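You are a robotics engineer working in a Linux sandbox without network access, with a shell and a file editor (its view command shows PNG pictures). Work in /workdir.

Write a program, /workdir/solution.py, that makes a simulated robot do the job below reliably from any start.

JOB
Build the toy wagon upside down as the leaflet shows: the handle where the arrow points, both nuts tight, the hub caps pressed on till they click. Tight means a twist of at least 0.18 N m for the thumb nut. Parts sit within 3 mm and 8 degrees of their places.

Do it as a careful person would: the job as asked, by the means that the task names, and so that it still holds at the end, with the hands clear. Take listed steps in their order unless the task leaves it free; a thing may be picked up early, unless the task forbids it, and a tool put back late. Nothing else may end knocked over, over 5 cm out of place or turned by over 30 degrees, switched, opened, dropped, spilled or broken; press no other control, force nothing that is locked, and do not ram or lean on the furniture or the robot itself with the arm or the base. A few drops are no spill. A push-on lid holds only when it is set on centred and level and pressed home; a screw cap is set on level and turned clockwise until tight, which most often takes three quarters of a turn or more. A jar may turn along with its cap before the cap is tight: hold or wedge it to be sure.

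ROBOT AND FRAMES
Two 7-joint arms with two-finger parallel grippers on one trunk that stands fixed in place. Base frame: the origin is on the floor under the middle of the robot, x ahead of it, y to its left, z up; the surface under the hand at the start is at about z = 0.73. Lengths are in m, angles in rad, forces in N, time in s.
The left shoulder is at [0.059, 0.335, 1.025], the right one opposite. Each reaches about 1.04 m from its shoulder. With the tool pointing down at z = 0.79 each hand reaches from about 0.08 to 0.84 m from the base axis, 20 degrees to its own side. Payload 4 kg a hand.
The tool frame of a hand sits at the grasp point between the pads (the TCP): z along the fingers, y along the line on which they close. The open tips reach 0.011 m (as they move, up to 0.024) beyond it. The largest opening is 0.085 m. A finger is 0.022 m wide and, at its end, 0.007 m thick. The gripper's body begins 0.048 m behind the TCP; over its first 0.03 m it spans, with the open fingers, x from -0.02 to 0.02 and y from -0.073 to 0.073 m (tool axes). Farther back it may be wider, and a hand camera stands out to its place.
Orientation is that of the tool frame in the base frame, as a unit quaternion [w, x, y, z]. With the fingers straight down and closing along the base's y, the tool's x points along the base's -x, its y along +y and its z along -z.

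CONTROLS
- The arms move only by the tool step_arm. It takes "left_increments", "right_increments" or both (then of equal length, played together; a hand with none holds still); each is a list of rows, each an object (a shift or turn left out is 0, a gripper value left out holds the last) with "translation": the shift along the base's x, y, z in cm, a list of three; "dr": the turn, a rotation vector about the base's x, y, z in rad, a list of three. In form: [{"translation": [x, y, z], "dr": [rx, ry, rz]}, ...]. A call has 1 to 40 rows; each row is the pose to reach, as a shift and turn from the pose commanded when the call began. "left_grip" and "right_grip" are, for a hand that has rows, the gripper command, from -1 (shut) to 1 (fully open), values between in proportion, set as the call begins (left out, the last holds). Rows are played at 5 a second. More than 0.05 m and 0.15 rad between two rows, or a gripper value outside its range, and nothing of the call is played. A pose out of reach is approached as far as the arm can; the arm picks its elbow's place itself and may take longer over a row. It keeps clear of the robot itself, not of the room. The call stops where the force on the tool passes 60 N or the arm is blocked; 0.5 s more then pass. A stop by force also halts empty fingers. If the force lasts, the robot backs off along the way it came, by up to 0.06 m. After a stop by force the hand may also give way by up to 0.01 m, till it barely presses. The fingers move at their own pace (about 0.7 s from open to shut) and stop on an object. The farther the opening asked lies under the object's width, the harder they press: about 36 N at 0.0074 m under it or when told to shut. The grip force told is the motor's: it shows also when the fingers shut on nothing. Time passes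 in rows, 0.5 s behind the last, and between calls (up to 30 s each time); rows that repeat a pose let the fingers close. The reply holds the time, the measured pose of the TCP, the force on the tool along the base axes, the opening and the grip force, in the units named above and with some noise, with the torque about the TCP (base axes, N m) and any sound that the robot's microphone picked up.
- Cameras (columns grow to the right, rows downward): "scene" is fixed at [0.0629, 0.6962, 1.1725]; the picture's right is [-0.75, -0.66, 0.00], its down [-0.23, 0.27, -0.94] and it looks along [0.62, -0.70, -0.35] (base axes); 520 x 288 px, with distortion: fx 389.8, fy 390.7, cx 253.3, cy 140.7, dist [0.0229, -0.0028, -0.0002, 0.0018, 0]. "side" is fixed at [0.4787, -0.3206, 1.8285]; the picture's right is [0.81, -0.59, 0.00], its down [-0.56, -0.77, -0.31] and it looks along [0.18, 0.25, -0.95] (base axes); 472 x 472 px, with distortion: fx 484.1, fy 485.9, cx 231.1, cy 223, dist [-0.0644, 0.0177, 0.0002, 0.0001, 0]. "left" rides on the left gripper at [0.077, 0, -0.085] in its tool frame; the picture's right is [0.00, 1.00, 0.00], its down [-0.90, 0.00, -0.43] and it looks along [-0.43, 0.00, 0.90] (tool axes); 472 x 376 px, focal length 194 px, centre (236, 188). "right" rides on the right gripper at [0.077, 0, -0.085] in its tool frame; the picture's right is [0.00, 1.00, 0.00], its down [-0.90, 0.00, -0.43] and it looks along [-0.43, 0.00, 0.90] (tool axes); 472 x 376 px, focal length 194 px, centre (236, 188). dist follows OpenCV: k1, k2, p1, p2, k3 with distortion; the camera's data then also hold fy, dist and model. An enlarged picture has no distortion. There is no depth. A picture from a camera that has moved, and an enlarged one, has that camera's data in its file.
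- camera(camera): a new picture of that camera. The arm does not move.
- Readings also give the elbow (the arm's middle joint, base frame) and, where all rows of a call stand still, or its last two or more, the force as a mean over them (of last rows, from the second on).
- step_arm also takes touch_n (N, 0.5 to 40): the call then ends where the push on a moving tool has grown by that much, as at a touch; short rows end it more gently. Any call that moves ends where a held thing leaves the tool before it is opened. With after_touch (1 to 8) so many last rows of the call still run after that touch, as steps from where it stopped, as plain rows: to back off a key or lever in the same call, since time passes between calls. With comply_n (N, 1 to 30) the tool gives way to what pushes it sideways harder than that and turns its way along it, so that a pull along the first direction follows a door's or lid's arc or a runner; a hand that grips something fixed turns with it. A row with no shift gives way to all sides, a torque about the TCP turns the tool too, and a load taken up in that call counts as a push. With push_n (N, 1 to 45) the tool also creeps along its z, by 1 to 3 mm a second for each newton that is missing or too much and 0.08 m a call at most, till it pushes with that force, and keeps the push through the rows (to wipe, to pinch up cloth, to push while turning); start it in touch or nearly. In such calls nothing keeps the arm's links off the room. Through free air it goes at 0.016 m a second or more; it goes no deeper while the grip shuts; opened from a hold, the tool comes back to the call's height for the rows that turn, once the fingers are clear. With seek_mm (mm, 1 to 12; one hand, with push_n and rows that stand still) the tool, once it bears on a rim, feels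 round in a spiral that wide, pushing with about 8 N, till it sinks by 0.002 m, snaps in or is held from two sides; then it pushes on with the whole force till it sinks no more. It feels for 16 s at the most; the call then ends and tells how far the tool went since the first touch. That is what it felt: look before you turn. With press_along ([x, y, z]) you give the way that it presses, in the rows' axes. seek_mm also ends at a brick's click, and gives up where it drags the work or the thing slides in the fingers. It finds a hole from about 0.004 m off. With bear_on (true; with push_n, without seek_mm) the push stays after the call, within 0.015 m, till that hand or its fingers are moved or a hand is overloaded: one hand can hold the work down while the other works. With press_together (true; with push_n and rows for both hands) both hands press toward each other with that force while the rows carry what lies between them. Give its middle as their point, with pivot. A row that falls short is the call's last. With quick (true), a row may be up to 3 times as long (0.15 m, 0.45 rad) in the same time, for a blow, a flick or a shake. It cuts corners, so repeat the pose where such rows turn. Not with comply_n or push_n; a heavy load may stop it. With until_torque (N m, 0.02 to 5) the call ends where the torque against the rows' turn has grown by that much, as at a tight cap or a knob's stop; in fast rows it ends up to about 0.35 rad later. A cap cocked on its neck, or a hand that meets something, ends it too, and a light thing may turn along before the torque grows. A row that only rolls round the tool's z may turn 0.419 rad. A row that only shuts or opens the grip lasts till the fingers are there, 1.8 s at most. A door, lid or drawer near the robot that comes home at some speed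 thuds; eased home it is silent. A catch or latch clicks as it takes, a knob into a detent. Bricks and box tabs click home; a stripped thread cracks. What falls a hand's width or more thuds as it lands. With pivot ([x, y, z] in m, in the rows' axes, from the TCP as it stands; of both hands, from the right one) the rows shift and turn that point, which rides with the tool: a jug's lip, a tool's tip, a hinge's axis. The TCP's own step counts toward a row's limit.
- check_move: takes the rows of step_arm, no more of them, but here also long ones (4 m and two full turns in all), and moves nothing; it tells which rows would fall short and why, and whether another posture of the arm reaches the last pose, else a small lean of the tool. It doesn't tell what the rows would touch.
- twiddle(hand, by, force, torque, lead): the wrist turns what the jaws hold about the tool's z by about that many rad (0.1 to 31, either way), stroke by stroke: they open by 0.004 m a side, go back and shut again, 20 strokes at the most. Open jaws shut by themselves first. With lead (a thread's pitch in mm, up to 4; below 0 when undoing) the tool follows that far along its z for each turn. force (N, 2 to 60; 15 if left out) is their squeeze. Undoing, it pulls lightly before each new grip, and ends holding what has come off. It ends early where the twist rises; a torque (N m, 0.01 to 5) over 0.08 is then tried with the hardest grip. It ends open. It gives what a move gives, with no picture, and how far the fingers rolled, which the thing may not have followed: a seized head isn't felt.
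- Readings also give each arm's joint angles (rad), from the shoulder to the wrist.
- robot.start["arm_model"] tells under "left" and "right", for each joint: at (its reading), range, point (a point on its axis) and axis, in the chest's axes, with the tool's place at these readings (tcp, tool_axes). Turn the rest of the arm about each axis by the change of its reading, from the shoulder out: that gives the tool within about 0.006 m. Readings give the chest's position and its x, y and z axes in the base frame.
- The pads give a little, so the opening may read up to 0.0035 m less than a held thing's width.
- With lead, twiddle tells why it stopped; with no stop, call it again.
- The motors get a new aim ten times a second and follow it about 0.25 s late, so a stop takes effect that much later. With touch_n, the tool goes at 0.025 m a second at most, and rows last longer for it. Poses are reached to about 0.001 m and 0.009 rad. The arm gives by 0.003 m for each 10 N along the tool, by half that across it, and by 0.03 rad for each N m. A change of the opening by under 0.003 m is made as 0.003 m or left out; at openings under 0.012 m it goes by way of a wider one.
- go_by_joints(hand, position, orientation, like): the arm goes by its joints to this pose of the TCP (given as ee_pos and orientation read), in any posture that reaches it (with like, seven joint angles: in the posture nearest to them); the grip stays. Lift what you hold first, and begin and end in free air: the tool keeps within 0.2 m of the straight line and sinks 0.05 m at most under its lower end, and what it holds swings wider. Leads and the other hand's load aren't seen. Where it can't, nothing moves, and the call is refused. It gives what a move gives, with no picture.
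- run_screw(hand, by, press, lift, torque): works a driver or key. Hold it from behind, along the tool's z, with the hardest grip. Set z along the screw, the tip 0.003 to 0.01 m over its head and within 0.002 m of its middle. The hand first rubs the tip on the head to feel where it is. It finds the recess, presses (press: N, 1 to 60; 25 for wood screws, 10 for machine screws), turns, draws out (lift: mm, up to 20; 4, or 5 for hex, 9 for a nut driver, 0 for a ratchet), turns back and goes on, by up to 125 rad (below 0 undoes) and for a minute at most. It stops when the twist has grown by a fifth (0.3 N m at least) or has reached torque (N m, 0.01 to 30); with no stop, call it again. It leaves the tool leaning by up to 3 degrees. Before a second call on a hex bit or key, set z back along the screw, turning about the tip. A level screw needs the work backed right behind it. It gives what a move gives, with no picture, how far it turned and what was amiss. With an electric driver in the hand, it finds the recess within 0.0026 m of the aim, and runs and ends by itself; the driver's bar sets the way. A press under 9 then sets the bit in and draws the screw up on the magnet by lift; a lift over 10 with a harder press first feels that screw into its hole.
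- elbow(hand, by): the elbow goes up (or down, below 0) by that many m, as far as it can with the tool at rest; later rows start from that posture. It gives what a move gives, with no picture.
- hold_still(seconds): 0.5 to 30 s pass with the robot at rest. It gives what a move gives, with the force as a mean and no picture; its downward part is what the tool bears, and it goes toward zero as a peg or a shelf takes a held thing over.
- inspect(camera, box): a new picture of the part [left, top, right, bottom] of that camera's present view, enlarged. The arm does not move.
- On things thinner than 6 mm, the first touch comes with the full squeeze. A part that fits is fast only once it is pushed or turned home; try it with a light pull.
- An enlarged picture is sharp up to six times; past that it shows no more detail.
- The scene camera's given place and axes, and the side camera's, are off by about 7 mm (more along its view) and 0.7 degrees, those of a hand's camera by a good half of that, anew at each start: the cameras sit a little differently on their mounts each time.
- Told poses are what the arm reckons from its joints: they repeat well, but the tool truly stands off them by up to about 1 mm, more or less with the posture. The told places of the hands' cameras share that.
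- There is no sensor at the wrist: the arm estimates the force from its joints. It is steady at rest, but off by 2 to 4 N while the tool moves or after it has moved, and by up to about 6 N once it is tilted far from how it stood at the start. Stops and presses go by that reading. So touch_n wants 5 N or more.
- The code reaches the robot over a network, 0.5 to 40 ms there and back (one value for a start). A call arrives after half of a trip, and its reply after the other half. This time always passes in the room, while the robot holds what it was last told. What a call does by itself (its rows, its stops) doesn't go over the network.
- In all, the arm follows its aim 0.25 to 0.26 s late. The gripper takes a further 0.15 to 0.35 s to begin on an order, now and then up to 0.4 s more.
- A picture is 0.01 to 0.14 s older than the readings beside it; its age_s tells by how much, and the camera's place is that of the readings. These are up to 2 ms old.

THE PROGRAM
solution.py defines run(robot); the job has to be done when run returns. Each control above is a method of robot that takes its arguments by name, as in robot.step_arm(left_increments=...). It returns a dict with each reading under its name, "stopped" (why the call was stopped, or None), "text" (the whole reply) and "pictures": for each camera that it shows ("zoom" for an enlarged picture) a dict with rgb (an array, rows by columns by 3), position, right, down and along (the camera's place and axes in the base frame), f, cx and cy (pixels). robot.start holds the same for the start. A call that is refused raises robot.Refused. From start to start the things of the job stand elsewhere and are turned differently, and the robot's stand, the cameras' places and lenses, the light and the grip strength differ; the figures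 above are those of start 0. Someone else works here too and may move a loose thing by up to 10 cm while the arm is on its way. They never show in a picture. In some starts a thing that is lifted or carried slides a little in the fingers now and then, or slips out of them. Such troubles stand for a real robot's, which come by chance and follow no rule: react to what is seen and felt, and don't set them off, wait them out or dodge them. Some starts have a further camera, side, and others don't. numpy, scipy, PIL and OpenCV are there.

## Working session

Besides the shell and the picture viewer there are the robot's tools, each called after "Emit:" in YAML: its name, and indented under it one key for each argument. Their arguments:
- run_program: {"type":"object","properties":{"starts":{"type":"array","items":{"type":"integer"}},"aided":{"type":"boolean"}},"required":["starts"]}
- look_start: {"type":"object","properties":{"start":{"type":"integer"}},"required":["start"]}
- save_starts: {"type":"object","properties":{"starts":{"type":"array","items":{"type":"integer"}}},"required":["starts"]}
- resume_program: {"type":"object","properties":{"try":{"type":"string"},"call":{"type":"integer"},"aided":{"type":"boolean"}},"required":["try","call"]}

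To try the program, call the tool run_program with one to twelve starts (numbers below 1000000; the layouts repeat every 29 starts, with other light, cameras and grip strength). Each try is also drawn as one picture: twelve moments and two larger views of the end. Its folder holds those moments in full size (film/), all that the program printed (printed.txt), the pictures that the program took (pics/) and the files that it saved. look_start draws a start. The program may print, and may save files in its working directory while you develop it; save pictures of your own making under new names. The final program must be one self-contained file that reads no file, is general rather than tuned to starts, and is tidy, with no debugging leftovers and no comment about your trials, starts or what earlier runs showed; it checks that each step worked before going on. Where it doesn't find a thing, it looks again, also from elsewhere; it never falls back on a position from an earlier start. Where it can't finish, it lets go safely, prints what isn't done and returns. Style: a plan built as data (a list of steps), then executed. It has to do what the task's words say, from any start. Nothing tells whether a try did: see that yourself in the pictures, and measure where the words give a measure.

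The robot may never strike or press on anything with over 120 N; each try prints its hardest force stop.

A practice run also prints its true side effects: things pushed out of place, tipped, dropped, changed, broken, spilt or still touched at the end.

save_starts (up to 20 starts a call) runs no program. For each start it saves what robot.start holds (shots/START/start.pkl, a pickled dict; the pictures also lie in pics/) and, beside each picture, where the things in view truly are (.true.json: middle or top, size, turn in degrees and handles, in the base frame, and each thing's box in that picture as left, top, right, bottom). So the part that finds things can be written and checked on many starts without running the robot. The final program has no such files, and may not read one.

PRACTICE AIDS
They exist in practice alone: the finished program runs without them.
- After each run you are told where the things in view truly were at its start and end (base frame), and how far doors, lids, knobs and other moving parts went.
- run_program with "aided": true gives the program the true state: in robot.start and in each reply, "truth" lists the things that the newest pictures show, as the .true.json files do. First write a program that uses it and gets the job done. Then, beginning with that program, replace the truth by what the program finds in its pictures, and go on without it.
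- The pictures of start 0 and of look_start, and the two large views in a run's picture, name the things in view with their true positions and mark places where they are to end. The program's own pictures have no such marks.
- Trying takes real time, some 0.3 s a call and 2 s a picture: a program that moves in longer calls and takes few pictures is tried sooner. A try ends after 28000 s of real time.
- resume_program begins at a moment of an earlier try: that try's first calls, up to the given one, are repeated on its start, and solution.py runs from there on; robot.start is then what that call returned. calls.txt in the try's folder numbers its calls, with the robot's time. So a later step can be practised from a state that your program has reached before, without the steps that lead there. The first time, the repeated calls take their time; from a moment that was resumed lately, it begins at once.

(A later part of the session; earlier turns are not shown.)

```bash
cd /workdir && cat dev/80_skills.py dev/90_run.py
```

```text
# ---------------------------------------------------------------- handling parts

# How far a held part may be off, along and about the tool's axes: as gripped, and if it has slid.
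GRIPPED = vec(1.5 * MM, 0.7 * MM, 1.5 * MM, 0.006, 0.006, 0.006)
SLID = vec(6 * MM, 0.7 * MM, 6 * MM, 0.02, 0.2, 0.02)
HOVER = 45 * MM
ASIDE = sorted((0.03 * vec(*steps) for steps in product(range(-4, 5), range(-4, 5), range(3))), key=norm)


def sight(cell, arm, thing, spread, shape=None, reach=4 * MM):
    """Fits a thing from the nearest place that shows it well, without turning the hand."""
    shape = shape or thing.kind.edges
    points, cloud, here = outline_points(shape, thing.pose), cell.cloud(), arm.pose
    boxes = cell.neighbours(thing)
    best = (cell.in_sight(arm, here, points, boxes) + 0.1, None)
    for shift in ASIDE:
        if best[0] > 1 - 3 * norm(shift):
            break
        tool = here.shifted(shift)
        score = cell.in_sight(arm, tool, points, boxes) - 3 * norm(shift)
        if score > best[0] and arm.ease(tool) > 0 and cell.room(arm, tool, cloud) > 8 * MM:
            best = (score, tool)
    if best[1] is not None:
        cell.travel(arm, best[1])
    view = cell.picture(arm, points, reach + 2 * MM, boxes)
    fit = fit_shape([view], shape, thing.pose, spread, reach)
    if fit.support < GOOD_FIT:
        raise Trouble(f'the {thing.kind.name} is not where it was seen')
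    return fit.pose


def squared(pose, planned, tool):
    """A part's pose once closing fingers have centred it between them."""
    return pose.shifted((tool.p - planned.p) @ tool.y * tool.y)


def pick(cell, transfer):
    """Takes a thing in the planned hold and lifts it."""
    arm, thing, hold = transfer.arm, transfer.thing, transfer.hold
    arm.grip(min(hold.width + 2 * CLEAR + 8 * MM * (thing.kind is WHEEL), OPEN))
    cell.travel(arm, (transfer.pose * hold.tool).shifted(HOVER * Z))
    thing.seed = None
    pose = sight(cell, arm, Thing(thing.kind, transfer.pose), lying_spread(thing.kind, transfer.pose), reach=8 * MM)
    tool = pose * hold.tool
    if norm(arm.pose.p - tool.p - HOVER * Z) > 0.015:
        cell.travel(arm, tool.shifted(HOVER * Z))
    if arm.creep(tool.shifted((HOVER - 5 * MM) * Z), tool.shifted(4 * MM * Z)) or arm.creep(tool.shifted(-hold.sink * Z)):
        raise Trouble(f'the fingers met something on the way to the {thing.kind.name}')
    arm.grip(0)
    if abs(arm.opening - hold.width + 1.5 * MM) > 4 * MM:
        raise Trouble(f'the fingers did not close on the {thing.kind.name}')
    arm.source = squared(pose, tool, arm.pose)
    arm.load = Thing(thing.kind, arm.pose.inverse() * arm.source)
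    cell.things.remove(thing)
    arm.move(arm.pose.shifted(20 * MM * Z), 0.05)


def check_load(cell, arm):
    """Looks how the part now sits in the fingers."""
    kind, tool = arm.load.kind, arm.pose
    pose, axes, arm.load = tool * arm.load.pose, arm.load.pose.R, None
    view = cell.picture(arm, outline_points(kind.edges, pose), 7 * MM)
    fit = None
    for spread, reach in ((GRIPPED, 2 * MM), (SLID, 7 * MM)):
        trial = fit_shape([view], kind.edges, pose, own_spread(kind, spread, axes), reach)
        fit = trial if fit is None or trial.support > fit.support + 0.1 else fit
    arm.load = Thing(kind, tool.inverse() * (pose if fit.support < GOOD_FIT else fit.pose))
    if fit.support < GOOD_FIT:
        raise Trouble(f'the {kind.name} sits askew in the fingers')


def let_go(cell, arm, away=Z):
    """Opens the fingers a little and draws them clear."""
    arm.load = None
    arm.grip(min(arm.opening + 2 * CLEAR + 2 * MM, OPEN))
    arm.move(arm.pose.shifted(35 * MM * away), 0.06)


def set_down(cell, arm, target):
    """Puts the held part on the table."""
    cell.travel(arm, (target * arm.load.pose.inverse()).shifted(25 * MM * Z))
    with suppress(Trouble):
        check_load(cell, arm)
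    tool = target * arm.load.pose.inverse()
    arm.creep(tool.shifted(20 * MM * Z), tool, touch=6)
    cell.things.append(Thing(arm.load.kind, target))
    let_go(cell, arm)


def carry_out(cell, transfer):
    pick(cell, transfer)
    set_down(cell, transfer.arm, transfer.target)
    cell.park(transfer.arm)


# ---------------------------------------------------------------- bringing the bed within reach

WORKPLACE = upright(vec(0.598, -0.015, TABLE))


def bed_in_reach(bed):
    return norm(bed.p - WORKPLACE.p) < 15 * MM and abs(bed.yaw) < 0.1


def towed(bed, end):
    """The poses that the bed goes through when one bolt is drawn straight to its spot at the workplace."""
    bolt = BOLT_X[end] * X
    start, goal = bed.at(bolt), WORKPLACE.at(bolt)
    trail = -np.sign(bolt[0]) * 0.17 * X   # the point that follows the bolt like a trailer's axle
    poses = [bed]
    for spot in np.linspace(start, goal, int(norm(goal - start) / 0.01) + 2)[1:]:
        yaw = bearing((spot - poses[-1].at(bolt + trail)) * np.sign(bolt[0]))
        poses.append(upright(spot, yaw) * Pose(-bolt))
    return poses


def tows(bed):
    """The bolts to draw, one after the other, to bring the bed to the workplace, each with the bed's way."""
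    found = []
    while not bed_in_reach(bed) and len(found) < 4:
        off = {end: norm(bed.at(x * X) - WORKPLACE.at(x * X)) for end, x in BOLT_X.items()}
        end = 'rear' if off['rear'] > 0.02 and bed.at(BOLT_X['rear'] * X)[0] > 0.54 else max(off, key=off.get)
        found.append((end, towed(bed, end)))
        bed = found[-1][1][-1]
    return found


def slide_bed(cell, end):
    """Draws the bed by one of its bolts to the workplace."""
    bolt, cloud = BOLT_X[end] * X, np.concatenate([thing.cloud for thing in cell.things])
    options = []
    for arm, hold in product(cell.arms, BOLT_HOLDS):
        tools = [hold.tool.shifted(bed.at(bolt)) for bed in (cell.bed, WORKPLACE)]
        ease = min(arm.ease(tool.shifted(h * Z)) for tool in tools for h in (0, 0.07))
        if ease > 0 and min(clearance(tool, 0.03, cloud) for tool in arm.path(*tools, 0.02) + tools) > 10 * MM:
            options.append((ease - hold.cost - 0.2 * abs(arm.wrist_joints(tools[0])[2]), arm, hold))
    if not options:
        raise Trouble('no hand can take the bed by a bolt')
    _, arm, hold = max(options, key=lambda option: option[0])
    arm.grip(0.03)
    cell.travel(arm, hold.tool.shifted(cell.bed.at(bolt) + 0.06 * Z))
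    cell.bed = flat(sight(cell, arm, Thing(BED, cell.bed), ON_TABLE))
    arm.move(hold.tool.shifted(cell.bed.at(bolt) + 0.06 * Z))
    arm.move(hold.tool.shifted(cell.bed.at(bolt)), 0.06)
    arm.grip(0)
    arm.move(hold.tool.shifted(WORKPLACE.at(bolt)), 0.05)
    cell.bed = towed(cell.bed, end)[-1]
    let_go(cell, arm)
    cell.park(arm)


# ---------------------------------------------------------------- fitting parts

STAND_OFF = 8 * MM     # how far off the wagon a helping hand comes down
TIGHT = 0.3            # N m
DRAG = 3 * MM          # how far the arm gives when a part rubs on its axle
WHEEL_SAG = 0.4 * MM   # how far a wheel hangs below the middle of its axle
SPINNING_HAND = np.concatenate([drum_cloud(0.077, -0.083, 0.024), drum_cloud(0.107, -0.3, -0.083)])
ON_WAGON = vec(3 * MM, 3 * MM, 0.7 * MM, 0.005, 0.005, 0.03)


def landmark(step):
    """The part of the wagon by which a step's part is lined up: its kind, its pose on the bed, and its shape."""
    if step.kind is WHEEL:
        return BEAM, Step(BEAM, step.end).slot, beam_edges, ON_WAGON
    if step.kind is CAP:
        return WHEEL, Step(WHEEL, step.end, step.side).slot, wheel_edges, vec(2 * MM, 3 * MM, 2 * MM, 0.03, 0.03, 0.03)
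    return BED, Pose(), bed_edges, ON_TABLE


def line_up(cell, arm, step, slot):
    """Brings the held part just before its bolt or axle, and returns where its slot is as this camera sees it."""
    def before(slot, lead=LEAD_IN):
        return slot.shifted((step.travel + lead) * slot.z) * arm.load.pose.inverse()

    cell.travel(arm, before(cell.bed * slot))
    kind, place, shape, spread = landmark(step)
    pose = sight(cell, arm, Thing(kind, cell.bed * place), own_spread(kind, spread), shape)
    if kind is WHEEL:
        off = pose.p + WHEEL_SAG * Z - cell.bed.at(place.p)
        seen = (cell.bed * slot).shifted(off - off @ cell.bed.y * cell.bed.y)
    else:
        seen = pose * place.inverse() * slot
    if norm(arm.pose.p - before(seen).p) > 0.015:
        cell.travel(arm, before(seen))
    check_load(cell, arm)
    arm.creep(before(seen, 6 * MM))
    return seen


def push_on(cell, arm, step, slot, short):
    """Slides the held part along its bolt or axle till it is short of its place by so much."""
    slot = line_up(cell, arm, step, slot)
    tool, way = slot.shifted(short * slot.z) * arm.load.pose.inverse(), step.travel - short
    beyond = DRAG if step.side or step.kind is NUT else 0
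    arm.creep(tool.shifted((way + 2 * MM) * slot.z), tool.shifted(-beyond * slot.z), touch=6, step=min(way / 3, 4 * MM))
    left = (arm.pose.p - tool.p) @ slot.z
    if left > min(0.6 * way, 6 * MM):
        arm.move(tool.shifted((way + LEAD_IN) * slot.z), 0.05)
        raise Trouble(f'the {step} stuck {left / MM:.0f} mm short')


def brace(cell, arm, tools, way, keep_off):
    """Brings an arm's shut fingers just before the wagon, to go on along a way, at the best of some poses."""
    cloud = cell.cloud()

    def score(tool):
        before = tool.shifted(-STAND_OFF * way)
        ease = min(arm.ease(tool), arm.ease(before.shifted(0.04 * Z)))
        room = ease > 0 and min(clearance(before, 0, cloud) / (5 * MM), clearance(tool, 0, keep_off) / (25 * MM), 1)
        return ease + 2 * room if room > 0.3 else -1

    tool = max(tools, key=score)
    if score(tool) < 0:
        raise Trouble(f'the {arm.name} hand has no room to hold the wagon')
    arm.grip(0)
    cell.travel(arm, tool.shifted(-STAND_OFF * way))
    return tool


def hold_down(cell, arm, step):
    """Presses the bed onto the table, away from the nut that the other hand is to turn."""
    away = -np.sign(BOLT_X[step.end])
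    tools = [cell.bed * pinch((away * x, arm.side * 42, DECK / MM), lean, 0, heading=heading - arm.side * np.pi / 2).tool
             for x in (30, 10, 96) for lean in (0.8, 0.6, 1.0) for heading in (0, 0.35, -0.35, 0.7, -0.7)]
    tool = brace(cell, arm, tools, -Z, cell.other(arm).pose.at(SPINNING_HAND))
    if not arm.creep(tool.shifted(-12 * MM * Z), touch=6, step=2 * MM):
        raise Trouble('the fingers did not meet the bed')
    arm.play([arm.pose] * 8, push_n=14, press_along=[0, 0, -1], bear_on=True)


def back_up(cell, arm, end):
    """Stands an arm's shut fingers just beyond its own end of an axle."""
    cap = Step(CAP, end, arm.name)
    length = CAPPED_END + SNAP * (cap not in cell.fast) if cap in cell.fitted else AXLE_END
    spot = vec(BOLT_X[end], arm.side * (length + PAD + 1 * MM), DECK + AXLE_HEIGHT - 12 * MM) / MM
    tool = cell.bed * pinch(spot, 0.0, 0, heading=arm.side * np.pi / 2).tool
    arm.creep(brace(cell, arm, [tool], -arm.side * cell.bed.y, cell.other(arm).cloud))


def stand_back(cell, arm):
    arm.move(arm.pose.shifted(12 * MM * arm.side * cell.bed.y), 0.05)


def tighten(cell, arm, step):
    """Screws down the nut between the fingers while the other hand keeps the bed from turning along."""
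    helper, arm.load = cell.other(arm), None
    hold_down(cell, helper, step)
    for _ in range(5):
        stopped = cell.call('twiddle', hand=arm.name, by=25, torque=TIGHT, lead=PITCH / MM)['stopped']
        if stopped:
            break
    arm.move(arm.pose.shifted(0.04 * Z))
    arm.play(arm.path(arm.pose, Pose(arm.park.p, arm.pose.R), 0.04))
    arm.straighten()
    helper.play([helper.pose.shifted(k * 0.015 * Z) for k in (1, 2, 3)])
    if 'torque asked' not in str(stopped):
        raise Trouble(f'the {step} did not come tight')
    cell.fast.add(step)


def squeeze(cell, step):
    """With a hand at each end of an axle, presses ever harder till its loose cap clicks."""
    (left, right), clicks = cell.arms, cell.clicks
    for force in (15, 22, 29, 36, 45):
        stopped = cell.call('step_arm', **left.rows([left.pose] * 7), **right.rows([right.pose] * 7), push_n=force,
                            press_together=True, pivot=list((left.pose.p - right.pose.p) / 2))['stopped']
        if stopped or cell.clicks > clicks:
            break
    apart = [k * 4 * MM * cell.bed.y for k in (1, 2, 3, 3)]
    cell.call('step_arm', **left.rows([left.pose.shifted(d) for d in apart]),
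              **right.rows([right.pose.shifted(-d) for d in apart]))
    if cell.clicks == clicks:
        raise Trouble(f'the {step} did not click')
    cell.fast.add(step)


def lay_on(cell, arm, step, slot):
    push_on(cell, arm, step, slot, step.drop)
    cell.fitted.append(step)
    let_go(cell, arm)


def screw_on(cell, arm, step, slot):
    push_on(cell, arm, step, slot, THREAD)
    cell.fitted.append(step)
    tighten(cell, arm, step)


def slide_on(cell, arm, step, slot):
    back_up(cell, cell.other(arm), step.end)
    lay_on(cell, arm, step, slot)
    stand_back(cell, cell.other(arm))


def press_on(cell, arm, step, slot):
    back_up(cell, cell.other(arm), step.end)
    clicks = cell.clicks
    push_on(cell, arm, step, slot, SNAP + 1 * MM)
    cell.fitted.append(step)
    let_go(cell, arm, unit(Z + (cell.bed * slot).z))
    if cell.clicks > clicks:
        cell.fast.add(step)
        stand_back(cell, cell.other(arm))
    else:
        back_up(cell, arm, step.end)
        squeeze(cell, step)


SEATING = {BEAM: lay_on, HANDLE: lay_on, WASHER: lay_on, NUT: screw_on, WHEEL: slide_on, CAP: press_on}


def take_part(cell, step):
    """Takes the handiest part for a step, if need be by way of a better spot; returns the transfer."""
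    for _ in range(4):
        ways = fittings(cell, step)
        parts = [thing for thing in cell.things if thing.kind is step.kind]
        if not ways or not parts:
            raise Trouble(f'no {step.kind.name} is in sight' if ways else f'no hand can reach the place of the {step}')
        transfers = [t for t in (direct_transfer(cell, thing, ways) for thing in parts) if t]
        if transfers:
            transfer = max(transfers, key=lambda t: t.score)
            pick(cell, transfer)
            return transfer
        holds = [(arm, hold) for _, arm, hold, _ in ways]
        staging = next((t for t in (staging_transfer(cell, thing, holds, wagon_room(cell.bed)) for thing in parts) if t), None)
        if staging is None:
            break
        carry_out(cell, staging)
        survey(cell)
    raise Trouble(f'no hand can take the {step.kind.name} the right way')


def fit_part(cell, step):
    transfer = take_part(cell, step)
    arm, slot = transfer.arm, cell.bed.inverse() * transfer.target
    for last_try in (False, False, True):
        try:
            return SEATING[step.kind](cell, arm, step, slot)
        except Trouble:
            if last_try or not arm.load:
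                raise


def examine(cell, step):
    """Looks from the parked hands for a step's part on the wagon; returns its pose, or None."""
    kind, place = step.kind, cell.bed * step.slot
    priors = [place.shifted(out * place.z) for out in np.arange(0, min(step.travel, 0.03), 4 * MM)]
    points = np.concatenate([outline_points(kind.edges, prior) for prior in (priors[0], priors[-1])])
    views = []
    for arm in cell.arms:
        if step.side in (None, arm.name):
            views.append(cell.picture(arm, points, 5 * MM, cell.neighbours(Thing(kind, place))))
            views[-1].camera = views[-1].camera.shifted(-arm.bias)
    spread = own_spread(kind, vec(0.7 * MM, 0.7 * MM, 3 * MM, 0.02, 0.02, 0.1))
    fit = max((fit_shape(views, kind.edges, prior, spread, 0) for prior in priors), key=lambda fit: fit.support)
    return fit.pose if fit.support > GOOD_FIT else None


def wagon_room(bed):
    """The space that the finished wagon and the hands at its axles need."""
    return [mm_box((-125, -125, -5), (125, 125, 100)).moved(bed), mm_box((0, -70, -5), (330, 70, 100)).moved(bed)]


# ---------------------------------------------------------------- the job

def clear_way(cell):
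    """Moves aside what lies where the bed has to go."""
    sweep = [BED.boxes[0].grown(12 * MM).moved(pose) for _, way in tows(cell.bed) for pose in way]
    for _ in range(8):
        room = sweep + wagon_room(WORKPLACE)
        thing = next((t for t in cell.things if t.kind in HOLDS and intrudes(t, room if t.kind in (WASHER, NUT, CAP) else sweep)), None)
        if thing is None:
            return
        holds = [(arm, hold) for arm, hold in product(cell.arms, HOLDS[thing.kind])
                 if arm.side * thing.middle[1] >= 0 and hold.fits and (hold.sink or hold.cost < 0.1)]
        transfer = staging_transfer(cell, thing, holds, room)
        if transfer is None:
            raise Trouble(f'a {thing.kind.name} is in the way of the bed')
        carry_out(cell, transfer)
        survey(cell)


def prepare(cell):
    for arm in cell.arms:
        if not arm.calibrated:
            calibrate(cell, arm)
            cell.park(arm)
            survey(cell)
    for _ in range(4):
        if cell.fitted or bed_in_reach(cell.bed):
            return
        clear_way(cell)
        slide_bed(cell, tows(cell.bed)[0][0])
        survey(cell)


def recover(cell):
    """Puts back what is held, frees the fingers and parks both arms."""
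    for arm in cell.arms:
        if arm.load:
            with suppress(Trouble):
                tool = arm.source * arm.load.pose.inverse()
                cell.travel(arm, tool.shifted(25 * MM * Z))
                arm.creep(tool, touch=6)
        arm.load = None
        with suppress(Trouble):
            if norm(arm.pose.p - arm.park.p) > 0.01:
                if arm.opening > 2 * MM and arm.reading('gripper_force') > 10:
                    arm.grip(min(arm.opening + 2 * CLEAR, OPEN))
                arm.play([arm.pose.shifted(k * 0.015 * Z) for k in (1, 2, 3)])
    for arm in cell.arms:
        try:
            cell.park(arm)
        except Trouble:
            with suppress(Trouble):
                arm.play(arm.path(arm.pose, Pose(arm.park.p, arm.pose.R), 0.04))
                arm.straighten()


def accomplish(cell, step):
    """Does a step and checks it, trying again after any trouble."""
    for _ in range(6):
        try:
            prepare(cell)
            if step not in cell.fitted:
                examine(cell, step)
                fit_part(cell, step)
                survey(cell)
            if examine(cell, step) is None:
                note('NOT SEEN', step)
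            return
        except Trouble as trouble:
            reason = trouble
            recover(cell)
            survey(cell)
    raise Trouble(f'{step}: {reason}')


def run(robot):
    cell = Cell(robot)
    for arm in cell.arms:
        if cell.bed is None:
            arm.move(arm.park)
            arm.straighten()
    survey(cell)
    for step in PLAN:
        if step not in cell.fitted:
            accomplish(cell, step)
```

```bash
cd /workdir && cat dev/harness.py dev/x3.py build.py ed.py fv.py show.sh mock.py plan.py; cat /tmp/s3.py
```

```text
# ================================================================ development harness
import pickle, time, traceback, sys, os
np.set_printoptions(precision=1, suppress=True, linewidth=220)
_H = dict(calls=0, fits=[], t0=time.time(), truth={}, checkpoints=[], surveys=[], cell=None, cpu0=time.process_time())
def note(*a):
    with open('out.txt', 'a') as f: f.write(' '.join(str(x) for x in a) + '\n')
def mmv(v): return np.round(np.asarray(v) * 1000, 1)
def swivel(r, h):
    w, x, y, z = r[h + '_orientation']; P = Pose(r[h + '_ee_pos'], Rotation.from_quat([x, y, z, w]).as_matrix()); S = vec(.059, .335 * SIDES[h], 1.025)
    u = unit(P.p - WRIST * P.z - S); e = np.array(r[h + '_elbow']) - S; out = unit(np.cross(Z, u)); up = np.cross(u, out); q = r[h + '_joint angles']
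    _H.setdefault('joints', []).append((_H['calls'], h, q, P.p, P.R))
    return 'sw %.1f q %.1f %.1f %.1f' % (np.arctan2(e @ out * SIDES[h], e @ up), *q[4:])
class Spy:
    def __init__(s, r): s._r = r; s.start = r.start; s.Refused = r.Refused
    def __getattr__(s, name):
        def f(**k):
            _H['calls'] += 1; _H.setdefault('wall0', time.strftime('%H:%M:%S'))
            t1 = time.time(); r = getattr(s._r, name)(**k); t1 = time.time() - t1
            if r.get('truth') is not None: _H['last_truth'] = r['truth']
            if 'left_ee_pos' in r:
                hs = [h for h in SIDES if h + '_increments' in k or k.get('hand') == h] or list(SIDES)
                extra = {a: b for a, b in r.items() if a not in STD and 'allow' not in a and 'mean' not in a and 'still press' not in a and not a.startswith('stopped')}
                opts = {a: (np.round(b, 2) if isinstance(b, (float, list)) else b) for a, b in k.items() if 'incr' not in a and a not in ('hand', 'position', 'orientation', 'like', 'touch_n')}
                fr = sys._getframe(1); names = []
                while fr and len(names) < 6: names.append(fr.f_code.co_name); fr = fr.f_back
                who = next((n for n in names if n not in ('call', 'play', 'move', 'creep', 'grip', 'wrapped')), '')
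                for h in hs:
                    note(f"  #{_H['calls']} {r['time']:.0f}s {who} {name if name != 'step_arm' else len(k[h + '_increments'])} {h[0]}", mmv(r[h + '_ee_pos']), 'F', np.array(r[h + '_ft_force']),
                         'Tz %.2f' % r[h + '_ft_torque'][2] if name == 'twiddle' or 'push_n' in k or 'until_torque' in k else '', swivel(r, h), 'w %.1f/%.0f' % (1000 * r[h + '_grip_width'], r[h + '_gripper_force']), opts or '', str(r['stopped'] or '').replace('the force on the tool changed by as much as was asked; the commanded pose now lies on the row\'s line, as far along as the tool got', 'TOUCH').replace('stopped in row', 'row'), extra or '', 'REAL %.0f' % t1 if t1 > 8 else '')
            return r
        return f
STD = {'time', 'text', 'stopped', 'pictures', 'truth', 'chest position', 'chest axes'} | {f'{h}_{k}' for h in SIDES for k in ('ee_pos', 'orientation', 'ft_force', 'ft_torque', 'grip_width', 'gripper_force', 'joint angles', 'elbow')}
def pack(view):
    return dict(jpg=cv2.imencode('.png', np.clip(view.rgb, 0, 255).round().astype('u1'))[1], f=view.f, centre=view.centre, told=(view.told.p, view.told.R), camera=(view.camera.p, view.camera.R),
                screens=[(b.low, b.high, b.pose.p, b.pose.R) for b in view.screens])
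_fit_shape = fit_shape
def fit_shape(views, shape, prior, spread, reach=4 * MM):
    fit = _fit_shape(views, shape, prior, spread, reach)
    fr = sys._getframe(1); names = []
    while fr and len(names) < 6: names.append(fr.f_code.co_name); fr = fr.f_back
    if 'survey' in names or 'examine' in names:
        _H['last_fits'] = _H.get('last_fits', []) + [(views, fit)]
        return fit
    who = next((n for n in names if n not in ('locate', 'sight', 'wrapped')), '')
    _H['fits'].append(dict(view=pack(views[0]), shape=shape.__name__, prior=(prior.p, prior.R), pose=(fit.pose.p, fit.pose.R), spread=spread, reach=reach, support=fit.support, who=who, call=_H['calls'], truth=_H.get('last_truth')))
    note(f"  fit{len(_H['fits']) - 1} {who} {shape.__name__} sup {fit.support:.2f} n {fit.count} at", mmv(fit.pose.p), 'd', mmv(fit.pose.p - prior.p), 'dr', np.degrees(rotvec(fit.pose.R @ prior.R.T)))
    return fit
def traced(name, show=lambda *a, **k: ''):
    fn = globals()[name]
    def wrapped(*a, **k):
        note(f"{name} {show(*a, **k)} [#{_H['calls']} cpu {time.process_time() - _H['cpu0']:.0f} real {time.time() - _H['t0']:.0f}]")
        try: return fn(*a, **k)
        except Trouble as e:
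            if not getattr(e, 'noted', 0): note('TROUBLE', name, e); e.noted = 1
            raise
    globals()[name] = wrapped
def show_transfer(cell, t):
    a = lambda p: np.round(t.arm.attitude(p * t.hold.tool), 2).tolist()
    return f"{t.arm.name} {t.thing.kind.name} {mmv(t.pose.p)} {a(t.pose)} -> {mmv(t.target.p)} {a(t.target)} score {t.score:.2f}"
def checkpoint(cell, step):
    _H['cell'] = cell
    _H['checkpoints'].append(dict(call=_H['calls'], step=str(step), mounts=[a.mount.tolist() for a in cell.arms], gains=[a.gain.tolist() for a in cell.arms], cal=[a.calibrated for a in cell.arms], homes=[a.home.tolist() for a in cell.arms],
                                  bed=[*cell.bed.p.tolist(), cell.bed.yaw], fitted=[PLAN.index(s) for s in cell.fitted], fixtures=[(t.kind.name, t.pose.p.tolist(), t.pose.yaw) for t in cell.things if t.kind not in HOLDS]))
    return step
_examine = examine
def examine(cell, step):
    _H['last_fits'] = []; r = _examine(cell, step); views, fit = max(_H['last_fits'], key=lambda e: e[1].support); place = cell.bed * step.slot
    _H.setdefault('exams', []).append(dict(views=[pack(v) for v in views], step=PLAN.index(step), on=step in cell.fitted, bed=(cell.bed.p, cell.bed.R), pose=(fit.pose.p, fit.pose.R), support=fit.support, truth=_H.get('last_truth')))
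    note(f"  exam{len(_H['exams']) - 1} {step} on={step in cell.fitted} sup {fit.support:.2f} n {fit.count} off", mmv(place.local(fit.pose.p)), np.degrees(rotvec(place.R.T @ fit.pose.R)))
    return r
def truth_things(T):
    out = []
    for t in T:
        c, yaw, n = np.array(t['centre']), np.radians(t['yaw']), t['name']
        foot = vec(c[0], c[1], t['foot_top_z'][0])
        if n == 'wagon bed': out.append(Thing(BED, upright(foot, wrap(yaw + np.pi / 2))))
        if n == 'axle beam': out.append(Thing(BEAM, upright(foot, yaw)))
        if n == 'wagon handle': out.append(Thing(HANDLE, upright(foot - 0.0717 * level(yaw + np.pi / 2), yaw + np.pi / 2)))
        if n == 'thick washer': out.append(Thing(WASHER, upright(foot)))
        if n == 'thumb nut': out.append(Thing(NUT, upright(foot)))
        if n == 'hub cap': out.append(Thing(CAP, upright(foot)))
        if n == 'wagon wheel':
            z = level(yaw + np.pi / 2)
            out.append(Thing(WHEEL, Pose(c, np.stack([Z, np.cross(z, Z), z], axis=1)) if t['tilt'] > 45 else upright(c)))
        if n == 'hub cap' and t['tilt'] > 45: out[-1].pose = upright(c)
    return out
def truth_survey(cell):
    found = []
    for arm in cell.arms: cell.park(arm) if cell.bed else None
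    for arm in cell.arms:
        left = 56 if arm.side < 0 else 126
        v = arm.look(box=[left, 0, left + 290, 231]); T = _H['last_truth']
        _H['surveys'].append(dict(view=pack(v), arm=arm.name, truth=T, fitted=[PLAN.index(s) for s in cell.fitted], opening=arm.opening, tool=(arm.pose.p, arm.pose.R)))
        if cell.bed:
            f = _fit_shape([v], bed_edges, next(t.pose for t in truth_things(T) if t.kind is BED), ON_TABLE); arm.seen = f.pose.p
        found += [t for t in truth_things(T) if not any(t.kind is o.kind and norm(t.pose.p - o.pose.p) < .003 for o in found)]
    cell.bed = next(t.pose for t in found if t.kind is BED)
    for arm in cell.arms: arm.bias = getattr(arm, 'seen', cell.bed.p) - cell.bed.p
    note('  bias', [mmv(a.bias).tolist() for a in cell.arms], 'tilted', [(t['name'], t['centre'], t['yaw'], t['tilt']) for s in _H['surveys'][-2:] for t in s['truth'] if t['centre'][2] < .77 and t['tilt'] > 3 and not (t['name'] == 'wagon wheel' and t['centre'][2] > .762)])
    note('  truth on wagon', [(t.kind.name, mmv(cell.bed.local(t.pose.p)).tolist()) for t in found if t.kind is not BED and t.pose.p[2] > .765], 'bed', mmv(cell.bed.p), round(np.degrees(cell.bed.yaw)))
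    fixtures = [t for t in cell.things if t.kind not in HOLDS]
    if not fixtures:
        for kind, fix, side in ((WHEEL, RACK, 1), (WHEEL, RACK, -1), (WASHER, STAND, 0)):
            a, b = [t.pose.p for t in found if t.kind is kind and t.pose.p[1] * side >= 0]
            fixtures.append(Thing(fix, upright(vec(*(a + b)[:2] / 2, TABLE), bearing(b - a))))
    cell.things = fixtures + [t for t in found if t.kind is not BED and t.pose.p[2] < .768]
def restore(cell, c):
    for a, m, g, k in zip(cell.arms, c['mounts'], c['gains'], c['cal']): a.mount, a.gain, a.calibrated = np.array(m), np.array(g), k
    for a, q in zip(cell.arms, c['homes']): a.home = np.array(q)
    cell.bed = upright(c['bed'][:3], c['bed'][3]); cell.fitted = [PLAN[i] for i in c['fitted']]; cell.fast = set(cell.fitted)
    cell.things = [Thing(globals()[n.upper()], upright(p, y)) for n, p, y in c['fixtures']]
_Cell = Cell
def Cell(robot):
    if RESUME:
        robot.start = dict(robot.start); robot.start['pictures'] = {h: robot.camera(camera=h)['pictures'][h] for h in SIDES}
        robot.start.update({k: v for k, v in robot.hold_still(seconds=0.5).items() if k != 'pictures'})
    cell = _H['cell'] = _Cell(robot)
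    if RESUME: restore(cell, RESUME)
    return cell
_run = run
def run(robot):
    if RESUME: _H['calls'] = RESUME['call']
    try: (globals().get('experiment') or _run)(Spy(robot))
    except Exception: note(traceback.format_exc()); print(traceback.format_exc()[-150:])
    finally:
        note('END', _H.get('wall0'), time.strftime('%H:%M:%S'), 'calls', _H['calls'], 'cpu %.0f real %.0f' % (time.process_time() - _H['cpu0'], time.time() - _H['t0']))
        pickle.dump({k: _H[k] for k in ('fits', 'checkpoints', 'surveys', 'joints', 'exams') if k in _H}, open('log.pkl', 'wb'))
if TRUTH_SURVEY: survey = truth_survey
traced('pick', show_transfer); traced('fit_part', checkpoint)
for _n in ('calibrate', 'slide_bed', 'set_down', 'line_up', 'survey', 'recover'): traced(_n)
if FAST:
    def tighten(cell, arm, step):
        let_go(cell, arm); cell.fast.add(step)

def mosaic(cell, out):
    entry = []
    for arm in cell.arms:
        left = 56 + 35 * arm.side; g, arm.gain = arm.gain, np.ones(3)
        whole = pack(arm.look(box=[left, 0, left + 360, 287])); T = _H['last_truth']
        tiles = [((left + 120 * i, 96 * j), pack(arm.look(box=[left + 120 * i, 96 * j, left + 120 * i + 120, 96 * j + 96]))) for i in range(3) for j in range(3)]
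        entry.append(dict(view=whole, tiles=tiles, truth=T, opening=arm.opening, tool=(arm.pose.p, arm.pose.R), mount=arm.mount)); arm.gain = g
    out.append(entry); pickle.dump(out, open('mosaic.pkl', 'wb'))
def experiment(robot):
    cell = Cell(robot); out = []; rng = np.random.default_rng(int(1e4 * robot.start['left_ee_pos'][0]))
    for arm in cell.arms: arm.move(arm.park); arm.straighten()
    survey(cell)
    for arm in cell.arms: calibrate(cell, arm); cell.park(arm)
    survey(cell); mosaic(cell, out); first = [t.pose.p for t in cell.things]
    for kind in (CAP, CAP, CAP, NUT, NUT, WASHER, WHEEL, WHEEL, BEAM, BEAM):
        try:
            options = [(takes(cell, t, arm, hold), t, arm, hold) for t in cell.things if t.kind is kind and min(norm(t.pose.p - p) for p in first) < 0.002 for arm in cell.arms for hold in HOLDS[kind]]
            options = [o for o in options if o[0][1] is not None]
            if not options: continue
            (s, pose), t, arm, hold = max(options, key=lambda o: o[0][0] - o[3].cost)
            pick(cell, Transfer(s, arm, t, pose, hold, pose)); h = rng.uniform(0.0, 0.07)
            arm.move(arm.pose.shifted(h * Z), 0.1); arm.load = None
            arm.play([arm.pose.shifted(k * 0.01 * unit(vec(0, -0.5 * arm.side, 1))) for k in range(1, 6)], grip=arm.opening + 0.015)
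            cell.park(arm); survey(cell)
            T = [x for s in _H['surveys'][-2:] for x in s['truth'] if x['name'].endswith(kind.name)]
            x = min(T, key=lambda x: norm(vec(*x['centre']) - t.middle)); note('DROP', kind.name, 'h %.0f' % (1000 * h + 30), 'moved', mmv(vec(*x['centre']) - t.middle), 'tilt', x['tilt'])
        except Trouble as e:
            recover(cell); survey(cell)
    mosaic(cell, out)
"""build.py [final] [truth] [resume=RUN:index] [exp=file]"""
import sys,glob,pickle
a=dict((x.split('=',1)+[1])[:2] for x in sys.argv[1:])
src=''.join(open(f).read() for f in sorted(glob.glob('/workdir/dev/[0-9][0-9]_*.py')))
if 'final' not in a:
    res=None
    if 'resume' in a:
        run,i=a['resume'].split(':'); C=pickle.load(open(f'/workdir/runs/{run}/log.pkl','rb'))['checkpoints']
        res=C[int(i)] if i.lstrip('-').isdigit() else next(c for c in C if c['step']==i.replace('_',' '))
        print('resume',run,'call',res['call'],res['step'])
    src+=f"\n\nRESUME = {res!r}\nTRUTH_SURVEY = {'truth' in a}\nFAST = {'fast' in a}\n"+open('/workdir/dev/harness.py').read()
    if 'exp' in a: src+=open('/workdir/dev/'+a['exp']).read()
compile(src,'solution.py','exec')
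open(a.get('out','/workdir/solution.py'),'w').write(src)
def edit(p,*pairs):
    p='/workdir/dev/'+p; s=open(p).read()
    for a,b in zip(pairs[::2],pairs[1::2]):
        assert s.count(a)==1,(a,s.count(a))
        s=s.replace(a,b)
    open(p,'w').write(s)
def redef(p,name,new):
    """replace top-level def/class name (up to the next top-level statement after two blank lines)"""
    import re
    p='/workdir/dev/'+p; s=open(p).read()
    m=re.search(r'^(def|class) '+name+r'\b',s,re.M); assert m,name
    e=s.find('\n\n\n',m.start()); e=len(s) if e<0 else e
    s=s[:m.start()]+new.strip('\n')+(s[e:] or '\n')
    open(p,'w').write(s)
"""fv.py RUN idx,idx|a-b [cols] [scale]: sheet of fits -> /tmp/a.png"""
import sys,glob,pickle
sys.path.insert(0,'/workdir')
exec(''.join(open(f).read() for f in sorted(glob.glob('/workdir/dev/[0-9][0-9]_*.py'))))
from lg import sheet
np.set_printoptions(precision=2,suppress=True,linewidth=200)
def unpack(d):
    v=View.__new__(View); v.rgb=cv2.imdecode(d['jpg'],1).astype('f4'); v.f=d['f']; v.centre=d['centre']; v.size=vec(*v.rgb.shape[1::-1])
    v.told=Pose(*d['told']); v.camera=Pose(*d['camera']); v.screens=[Box(a,b,Pose(p,R)) for a,b,p,R in d['screens']]; v.channels={}
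    return v
def draw(im,v,shape,pose,col=(0,255,255),k=1):
    m=match_edges(v,shape,pose,2); ok=m.found&(np.abs(misfit(v,m,pose,0))<1.3)
    for p,o in zip(v.project(pose.at(m.points)),ok): cv2.circle(im,tuple(int(a) for a in ((p+.5)*k-.5)*16),14 if o else 22,col if o else (255,0,255),-1,cv2.LINE_AA,4)
    return im
def rgb8(v): return np.clip(v.rgb,0,255).astype('u1').copy()
def loadlog(run): return pickle.load(open(f'/workdir/runs/{run}/log.pkl','rb'))
def idxs(s): return [i for p in s.split(',') for i in (range(int(p.split('-')[0]),int(p.split('-')[1])+1) if '-' in p else [int(p)])]
if __name__=='__main__':
    F=loadlog(sys.argv[1])['fits']; I=[i for i in idxs(sys.argv[2]) if i<len(F)]; ims=[]
    for i in I:
        v=unpack(F[i]['view']); ims.append(draw(rgb8(v),v,globals()[F[i]['shape']],Pose(*F[i]['pose'])))
    sheet(ims,'/tmp/a.png',int(sys.argv[3]) if len(sys.argv)>3 else 4,[f"{i} {F[i]['who']} {F[i]['support']:.2f}" for i in I],float(sys.argv[4]) if len(sys.argv)>4 else 1)
#!/bin/bash
# show.sh RUN FROM_PATTERN [lines]
awk -v p="$2" 'index($0,p){f=1} f' /workdir/runs/$1/out.txt | grep -v '^  File\|^    \|^Traceback' | sed 's/np.float64//g; s/left_grip/g/; s/right_grip/g/; s/  */ /g' | cut -c1-${4:-190} | head -${3:-60}
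"""Kinematic mock: checks the planner on saved layouts."""
import sys,glob,json,pickle,time
sys.path.insert(0,'/workdir')
exec(''.join(open(f).read() for f in sorted(glob.glob('/workdir/dev/[0-9][0-9]_*.py'))))
H=open('/workdir/dev/harness.py').read()
exec(H[H.index('def truth_things'):H.index('def truth_survey')])
np.set_printoptions(precision=2,suppress=True,linewidth=200)
def layout(s):
    T={}
    for f in glob.glob(f'/workdir/shots/{s}/pics/*.true.json'):
        for t in json.load(open(f))['things']: T[(t['name'],tuple(t['centre']))]=t
    found=truth_things(T.values()); fx=[]
    for kind, fix, side in ((WHEEL, RACK, 1), (WHEEL, RACK, -1), (WASHER, STAND, 0)):
        P=[t.pose.p for t in found if t.kind is kind and t.pose.p[1] * side >= 0]
        if len(P)==2: a,b=P; fx.append(Thing(fix, upright(vec(*(a + b)[:2] / 2, TABLE), bearing(b - a))))
    return next(t.pose for t in found if t.kind is BED), fx+[t for t in found if t.kind is not BED]
class Robot:
    Refused=KeyError
    def __init__(s,n):
        s.start=pickle.load(open(f'/workdir/shots/{n}/start.pkl','rb')); s.r=dict(s.start); s.r['stopped']=None; s.calls=0; s.rows=0; s.worst=1; s.width=0.02
    def step_arm(s,**k):
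        s.calls+=1
        for arm in s.cell.arms:
            h=arm.name
            if h+'_increments' in k:
                p0=arm.pose; s.rows+=len(k[h+'_increments'])
                for row in k[h+'_increments']:
                    P=Pose(p0.p+np.array(row['translation'])/100,turn(row['dr'])@p0.R)
                    d=norm(P.p-WRIST*P.z-arm.shoulder)
                    w=arm.wrist_joints(P)
                    if arm.home is not None and (abs(w[0])>2.3 or w[1]<.15 or abs(w[2])>2.8): print('   WRIST',h,np.round(w,2),P.p,arm.attitude(P)); 
                    if d>0.733: print('   OUT OF REACH',h,round(d,3),P.p,arm.attitude(P)); break
                s.r[h+'_ee_pos']=P.p; q=Rotation.from_matrix(P.R).as_quat(); s.r[h+'_orientation']=[q[3],*q[:3]]
            if h+'_grip' in k: s.r[h+'_grip_width']=(k[h+'_grip']+1)/2*OPEN or s.width
        return dict(s.r)
def mock_cell(n):
    r=Robot(n); cell=r.cell=Cell(r); cell.bed,cell.things=layout(n)
    cell.picture=lambda *a: None
    globals()['fit_shape']=lambda v,s,prior,*a: Fit(prior,1,100)
    for arm in cell.arms: arm.move(arm.park); arm.straighten()
    return cell
exec(open('/workdir/mock.py').read())
def survey(cell): pass
_pick=pick
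def pick(cell,t):
    cell.robot.width=t.hold.width; a=lambda p: np.round(t.arm.attitude(p * t.hold.tool), 2).tolist()
    if V or t.target.p[2]<.76 or t.score<MINS: print(f"   {t.arm.name} {t.thing.kind.name} {t.pose.p*1000//1} {a(t.pose)} -> {t.target.p*1000//1} {a(t.target)} score {t.score:.2f}")
    _pick(cell,t)
def tighten(cell,arm,step):
    _c=arm.creep; h=cell.other(arm); h.creep=lambda *a,**k: True; hold_down(cell,h,step); del h.creep; let_go(cell,arm)
def squeeze(cell,step): cell.fast.add(step)
V='v' in sys.argv; MINS=-2
for n in [int(a) for a in sys.argv[1:] if a.isdigit()] or range(20):
    t0=time.time(); cell=mock_cell(n); print(n,'bed',cell.bed.p,round(cell.bed.yaw,2))
    for a in cell.arms: a.calibrated=True
    try:
        for step in PLAN:
            prepare(cell); fit_part(cell,step); [cell.park(a) for a in cell.arms]
    except Trouble as e: print('  TROUBLE',step,e)
    print('  calls',cell.robot.calls,'rows',cell.robot.rows,'cpu %.0f'%(time.time()-t0))
exec(open('/workdir/fv.py').read().split("if __name__")[0])
H=open('/workdir/dev/harness.py').read(); exec(H[H.index('def truth_things'):H.index('def truth_survey')])
import copy,time
class R: pass
def offline(run,k,show=None):
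    S=loadlog(run)['surveys'][k:k+2]; r=R(); r.start=pickle.load(open('/workdir/shots/0/start.pkl','rb')); cell=Cell(r); cell.readings=dict(r.start); cell.park=lambda a:None
    for arm,s in zip(cell.arms,S):
        q=Rotation.from_matrix(s['tool'][1]).as_quat(); cell.readings.update({arm.name+'_ee_pos':s['tool'][0],arm.name+'_orientation':[q[3],*q[:3]],arm.name+'_grip_width':s['opening']})
        def look(*a,s=s,arm=arm,**k):
            v=unpack(s['view']); v.rgb=v.rgb*arm.gain.astype('f4'); return v
        arm.look=look; arm.calibrated=True; arm.move=lambda *a:None
    cell.fitted=[PLAN[i] for i in S[0]['fitted']]; globals()['LOOKOUTS']=[vec(0,0,0)]
    t0=time.time(); survey(cell); T=truth_things({(t['name'],tuple(t['centre'])):t for s in S for t in s['truth']}.values())
    out=[]
    for t in cell.wagon()[:1]+cell.things:
        c=[o for o in T if o.kind is t.kind]
        if c:
            o=min(c,key=lambda o:norm(o.middle-t.middle)); out.append('%s %.1f/%.0f'%(t.kind.name,1000*norm(o.middle-t.middle),np.degrees(np.arccos(abs(o.pose.z@t.pose.z)) if t.kind is WHEEL else angle_between(o.pose.z,t.pose.z))))
        else: out.append(t.kind.name+str((t.pose.p[:2]*1000).round()))
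    print(run,k,'%.0fs'%(time.time()-t0),'MISSING',{l.kind.name:missing(cell,l) for l in LOOKS if missing(cell,l)},' '.join(out))
    return cell
if __name__=='__main__':
    for run in ('022_start31','022_start33','022_start34','022_start37','022_start40','022_start43','022_start47','022_start48'): offline(run,4)
```

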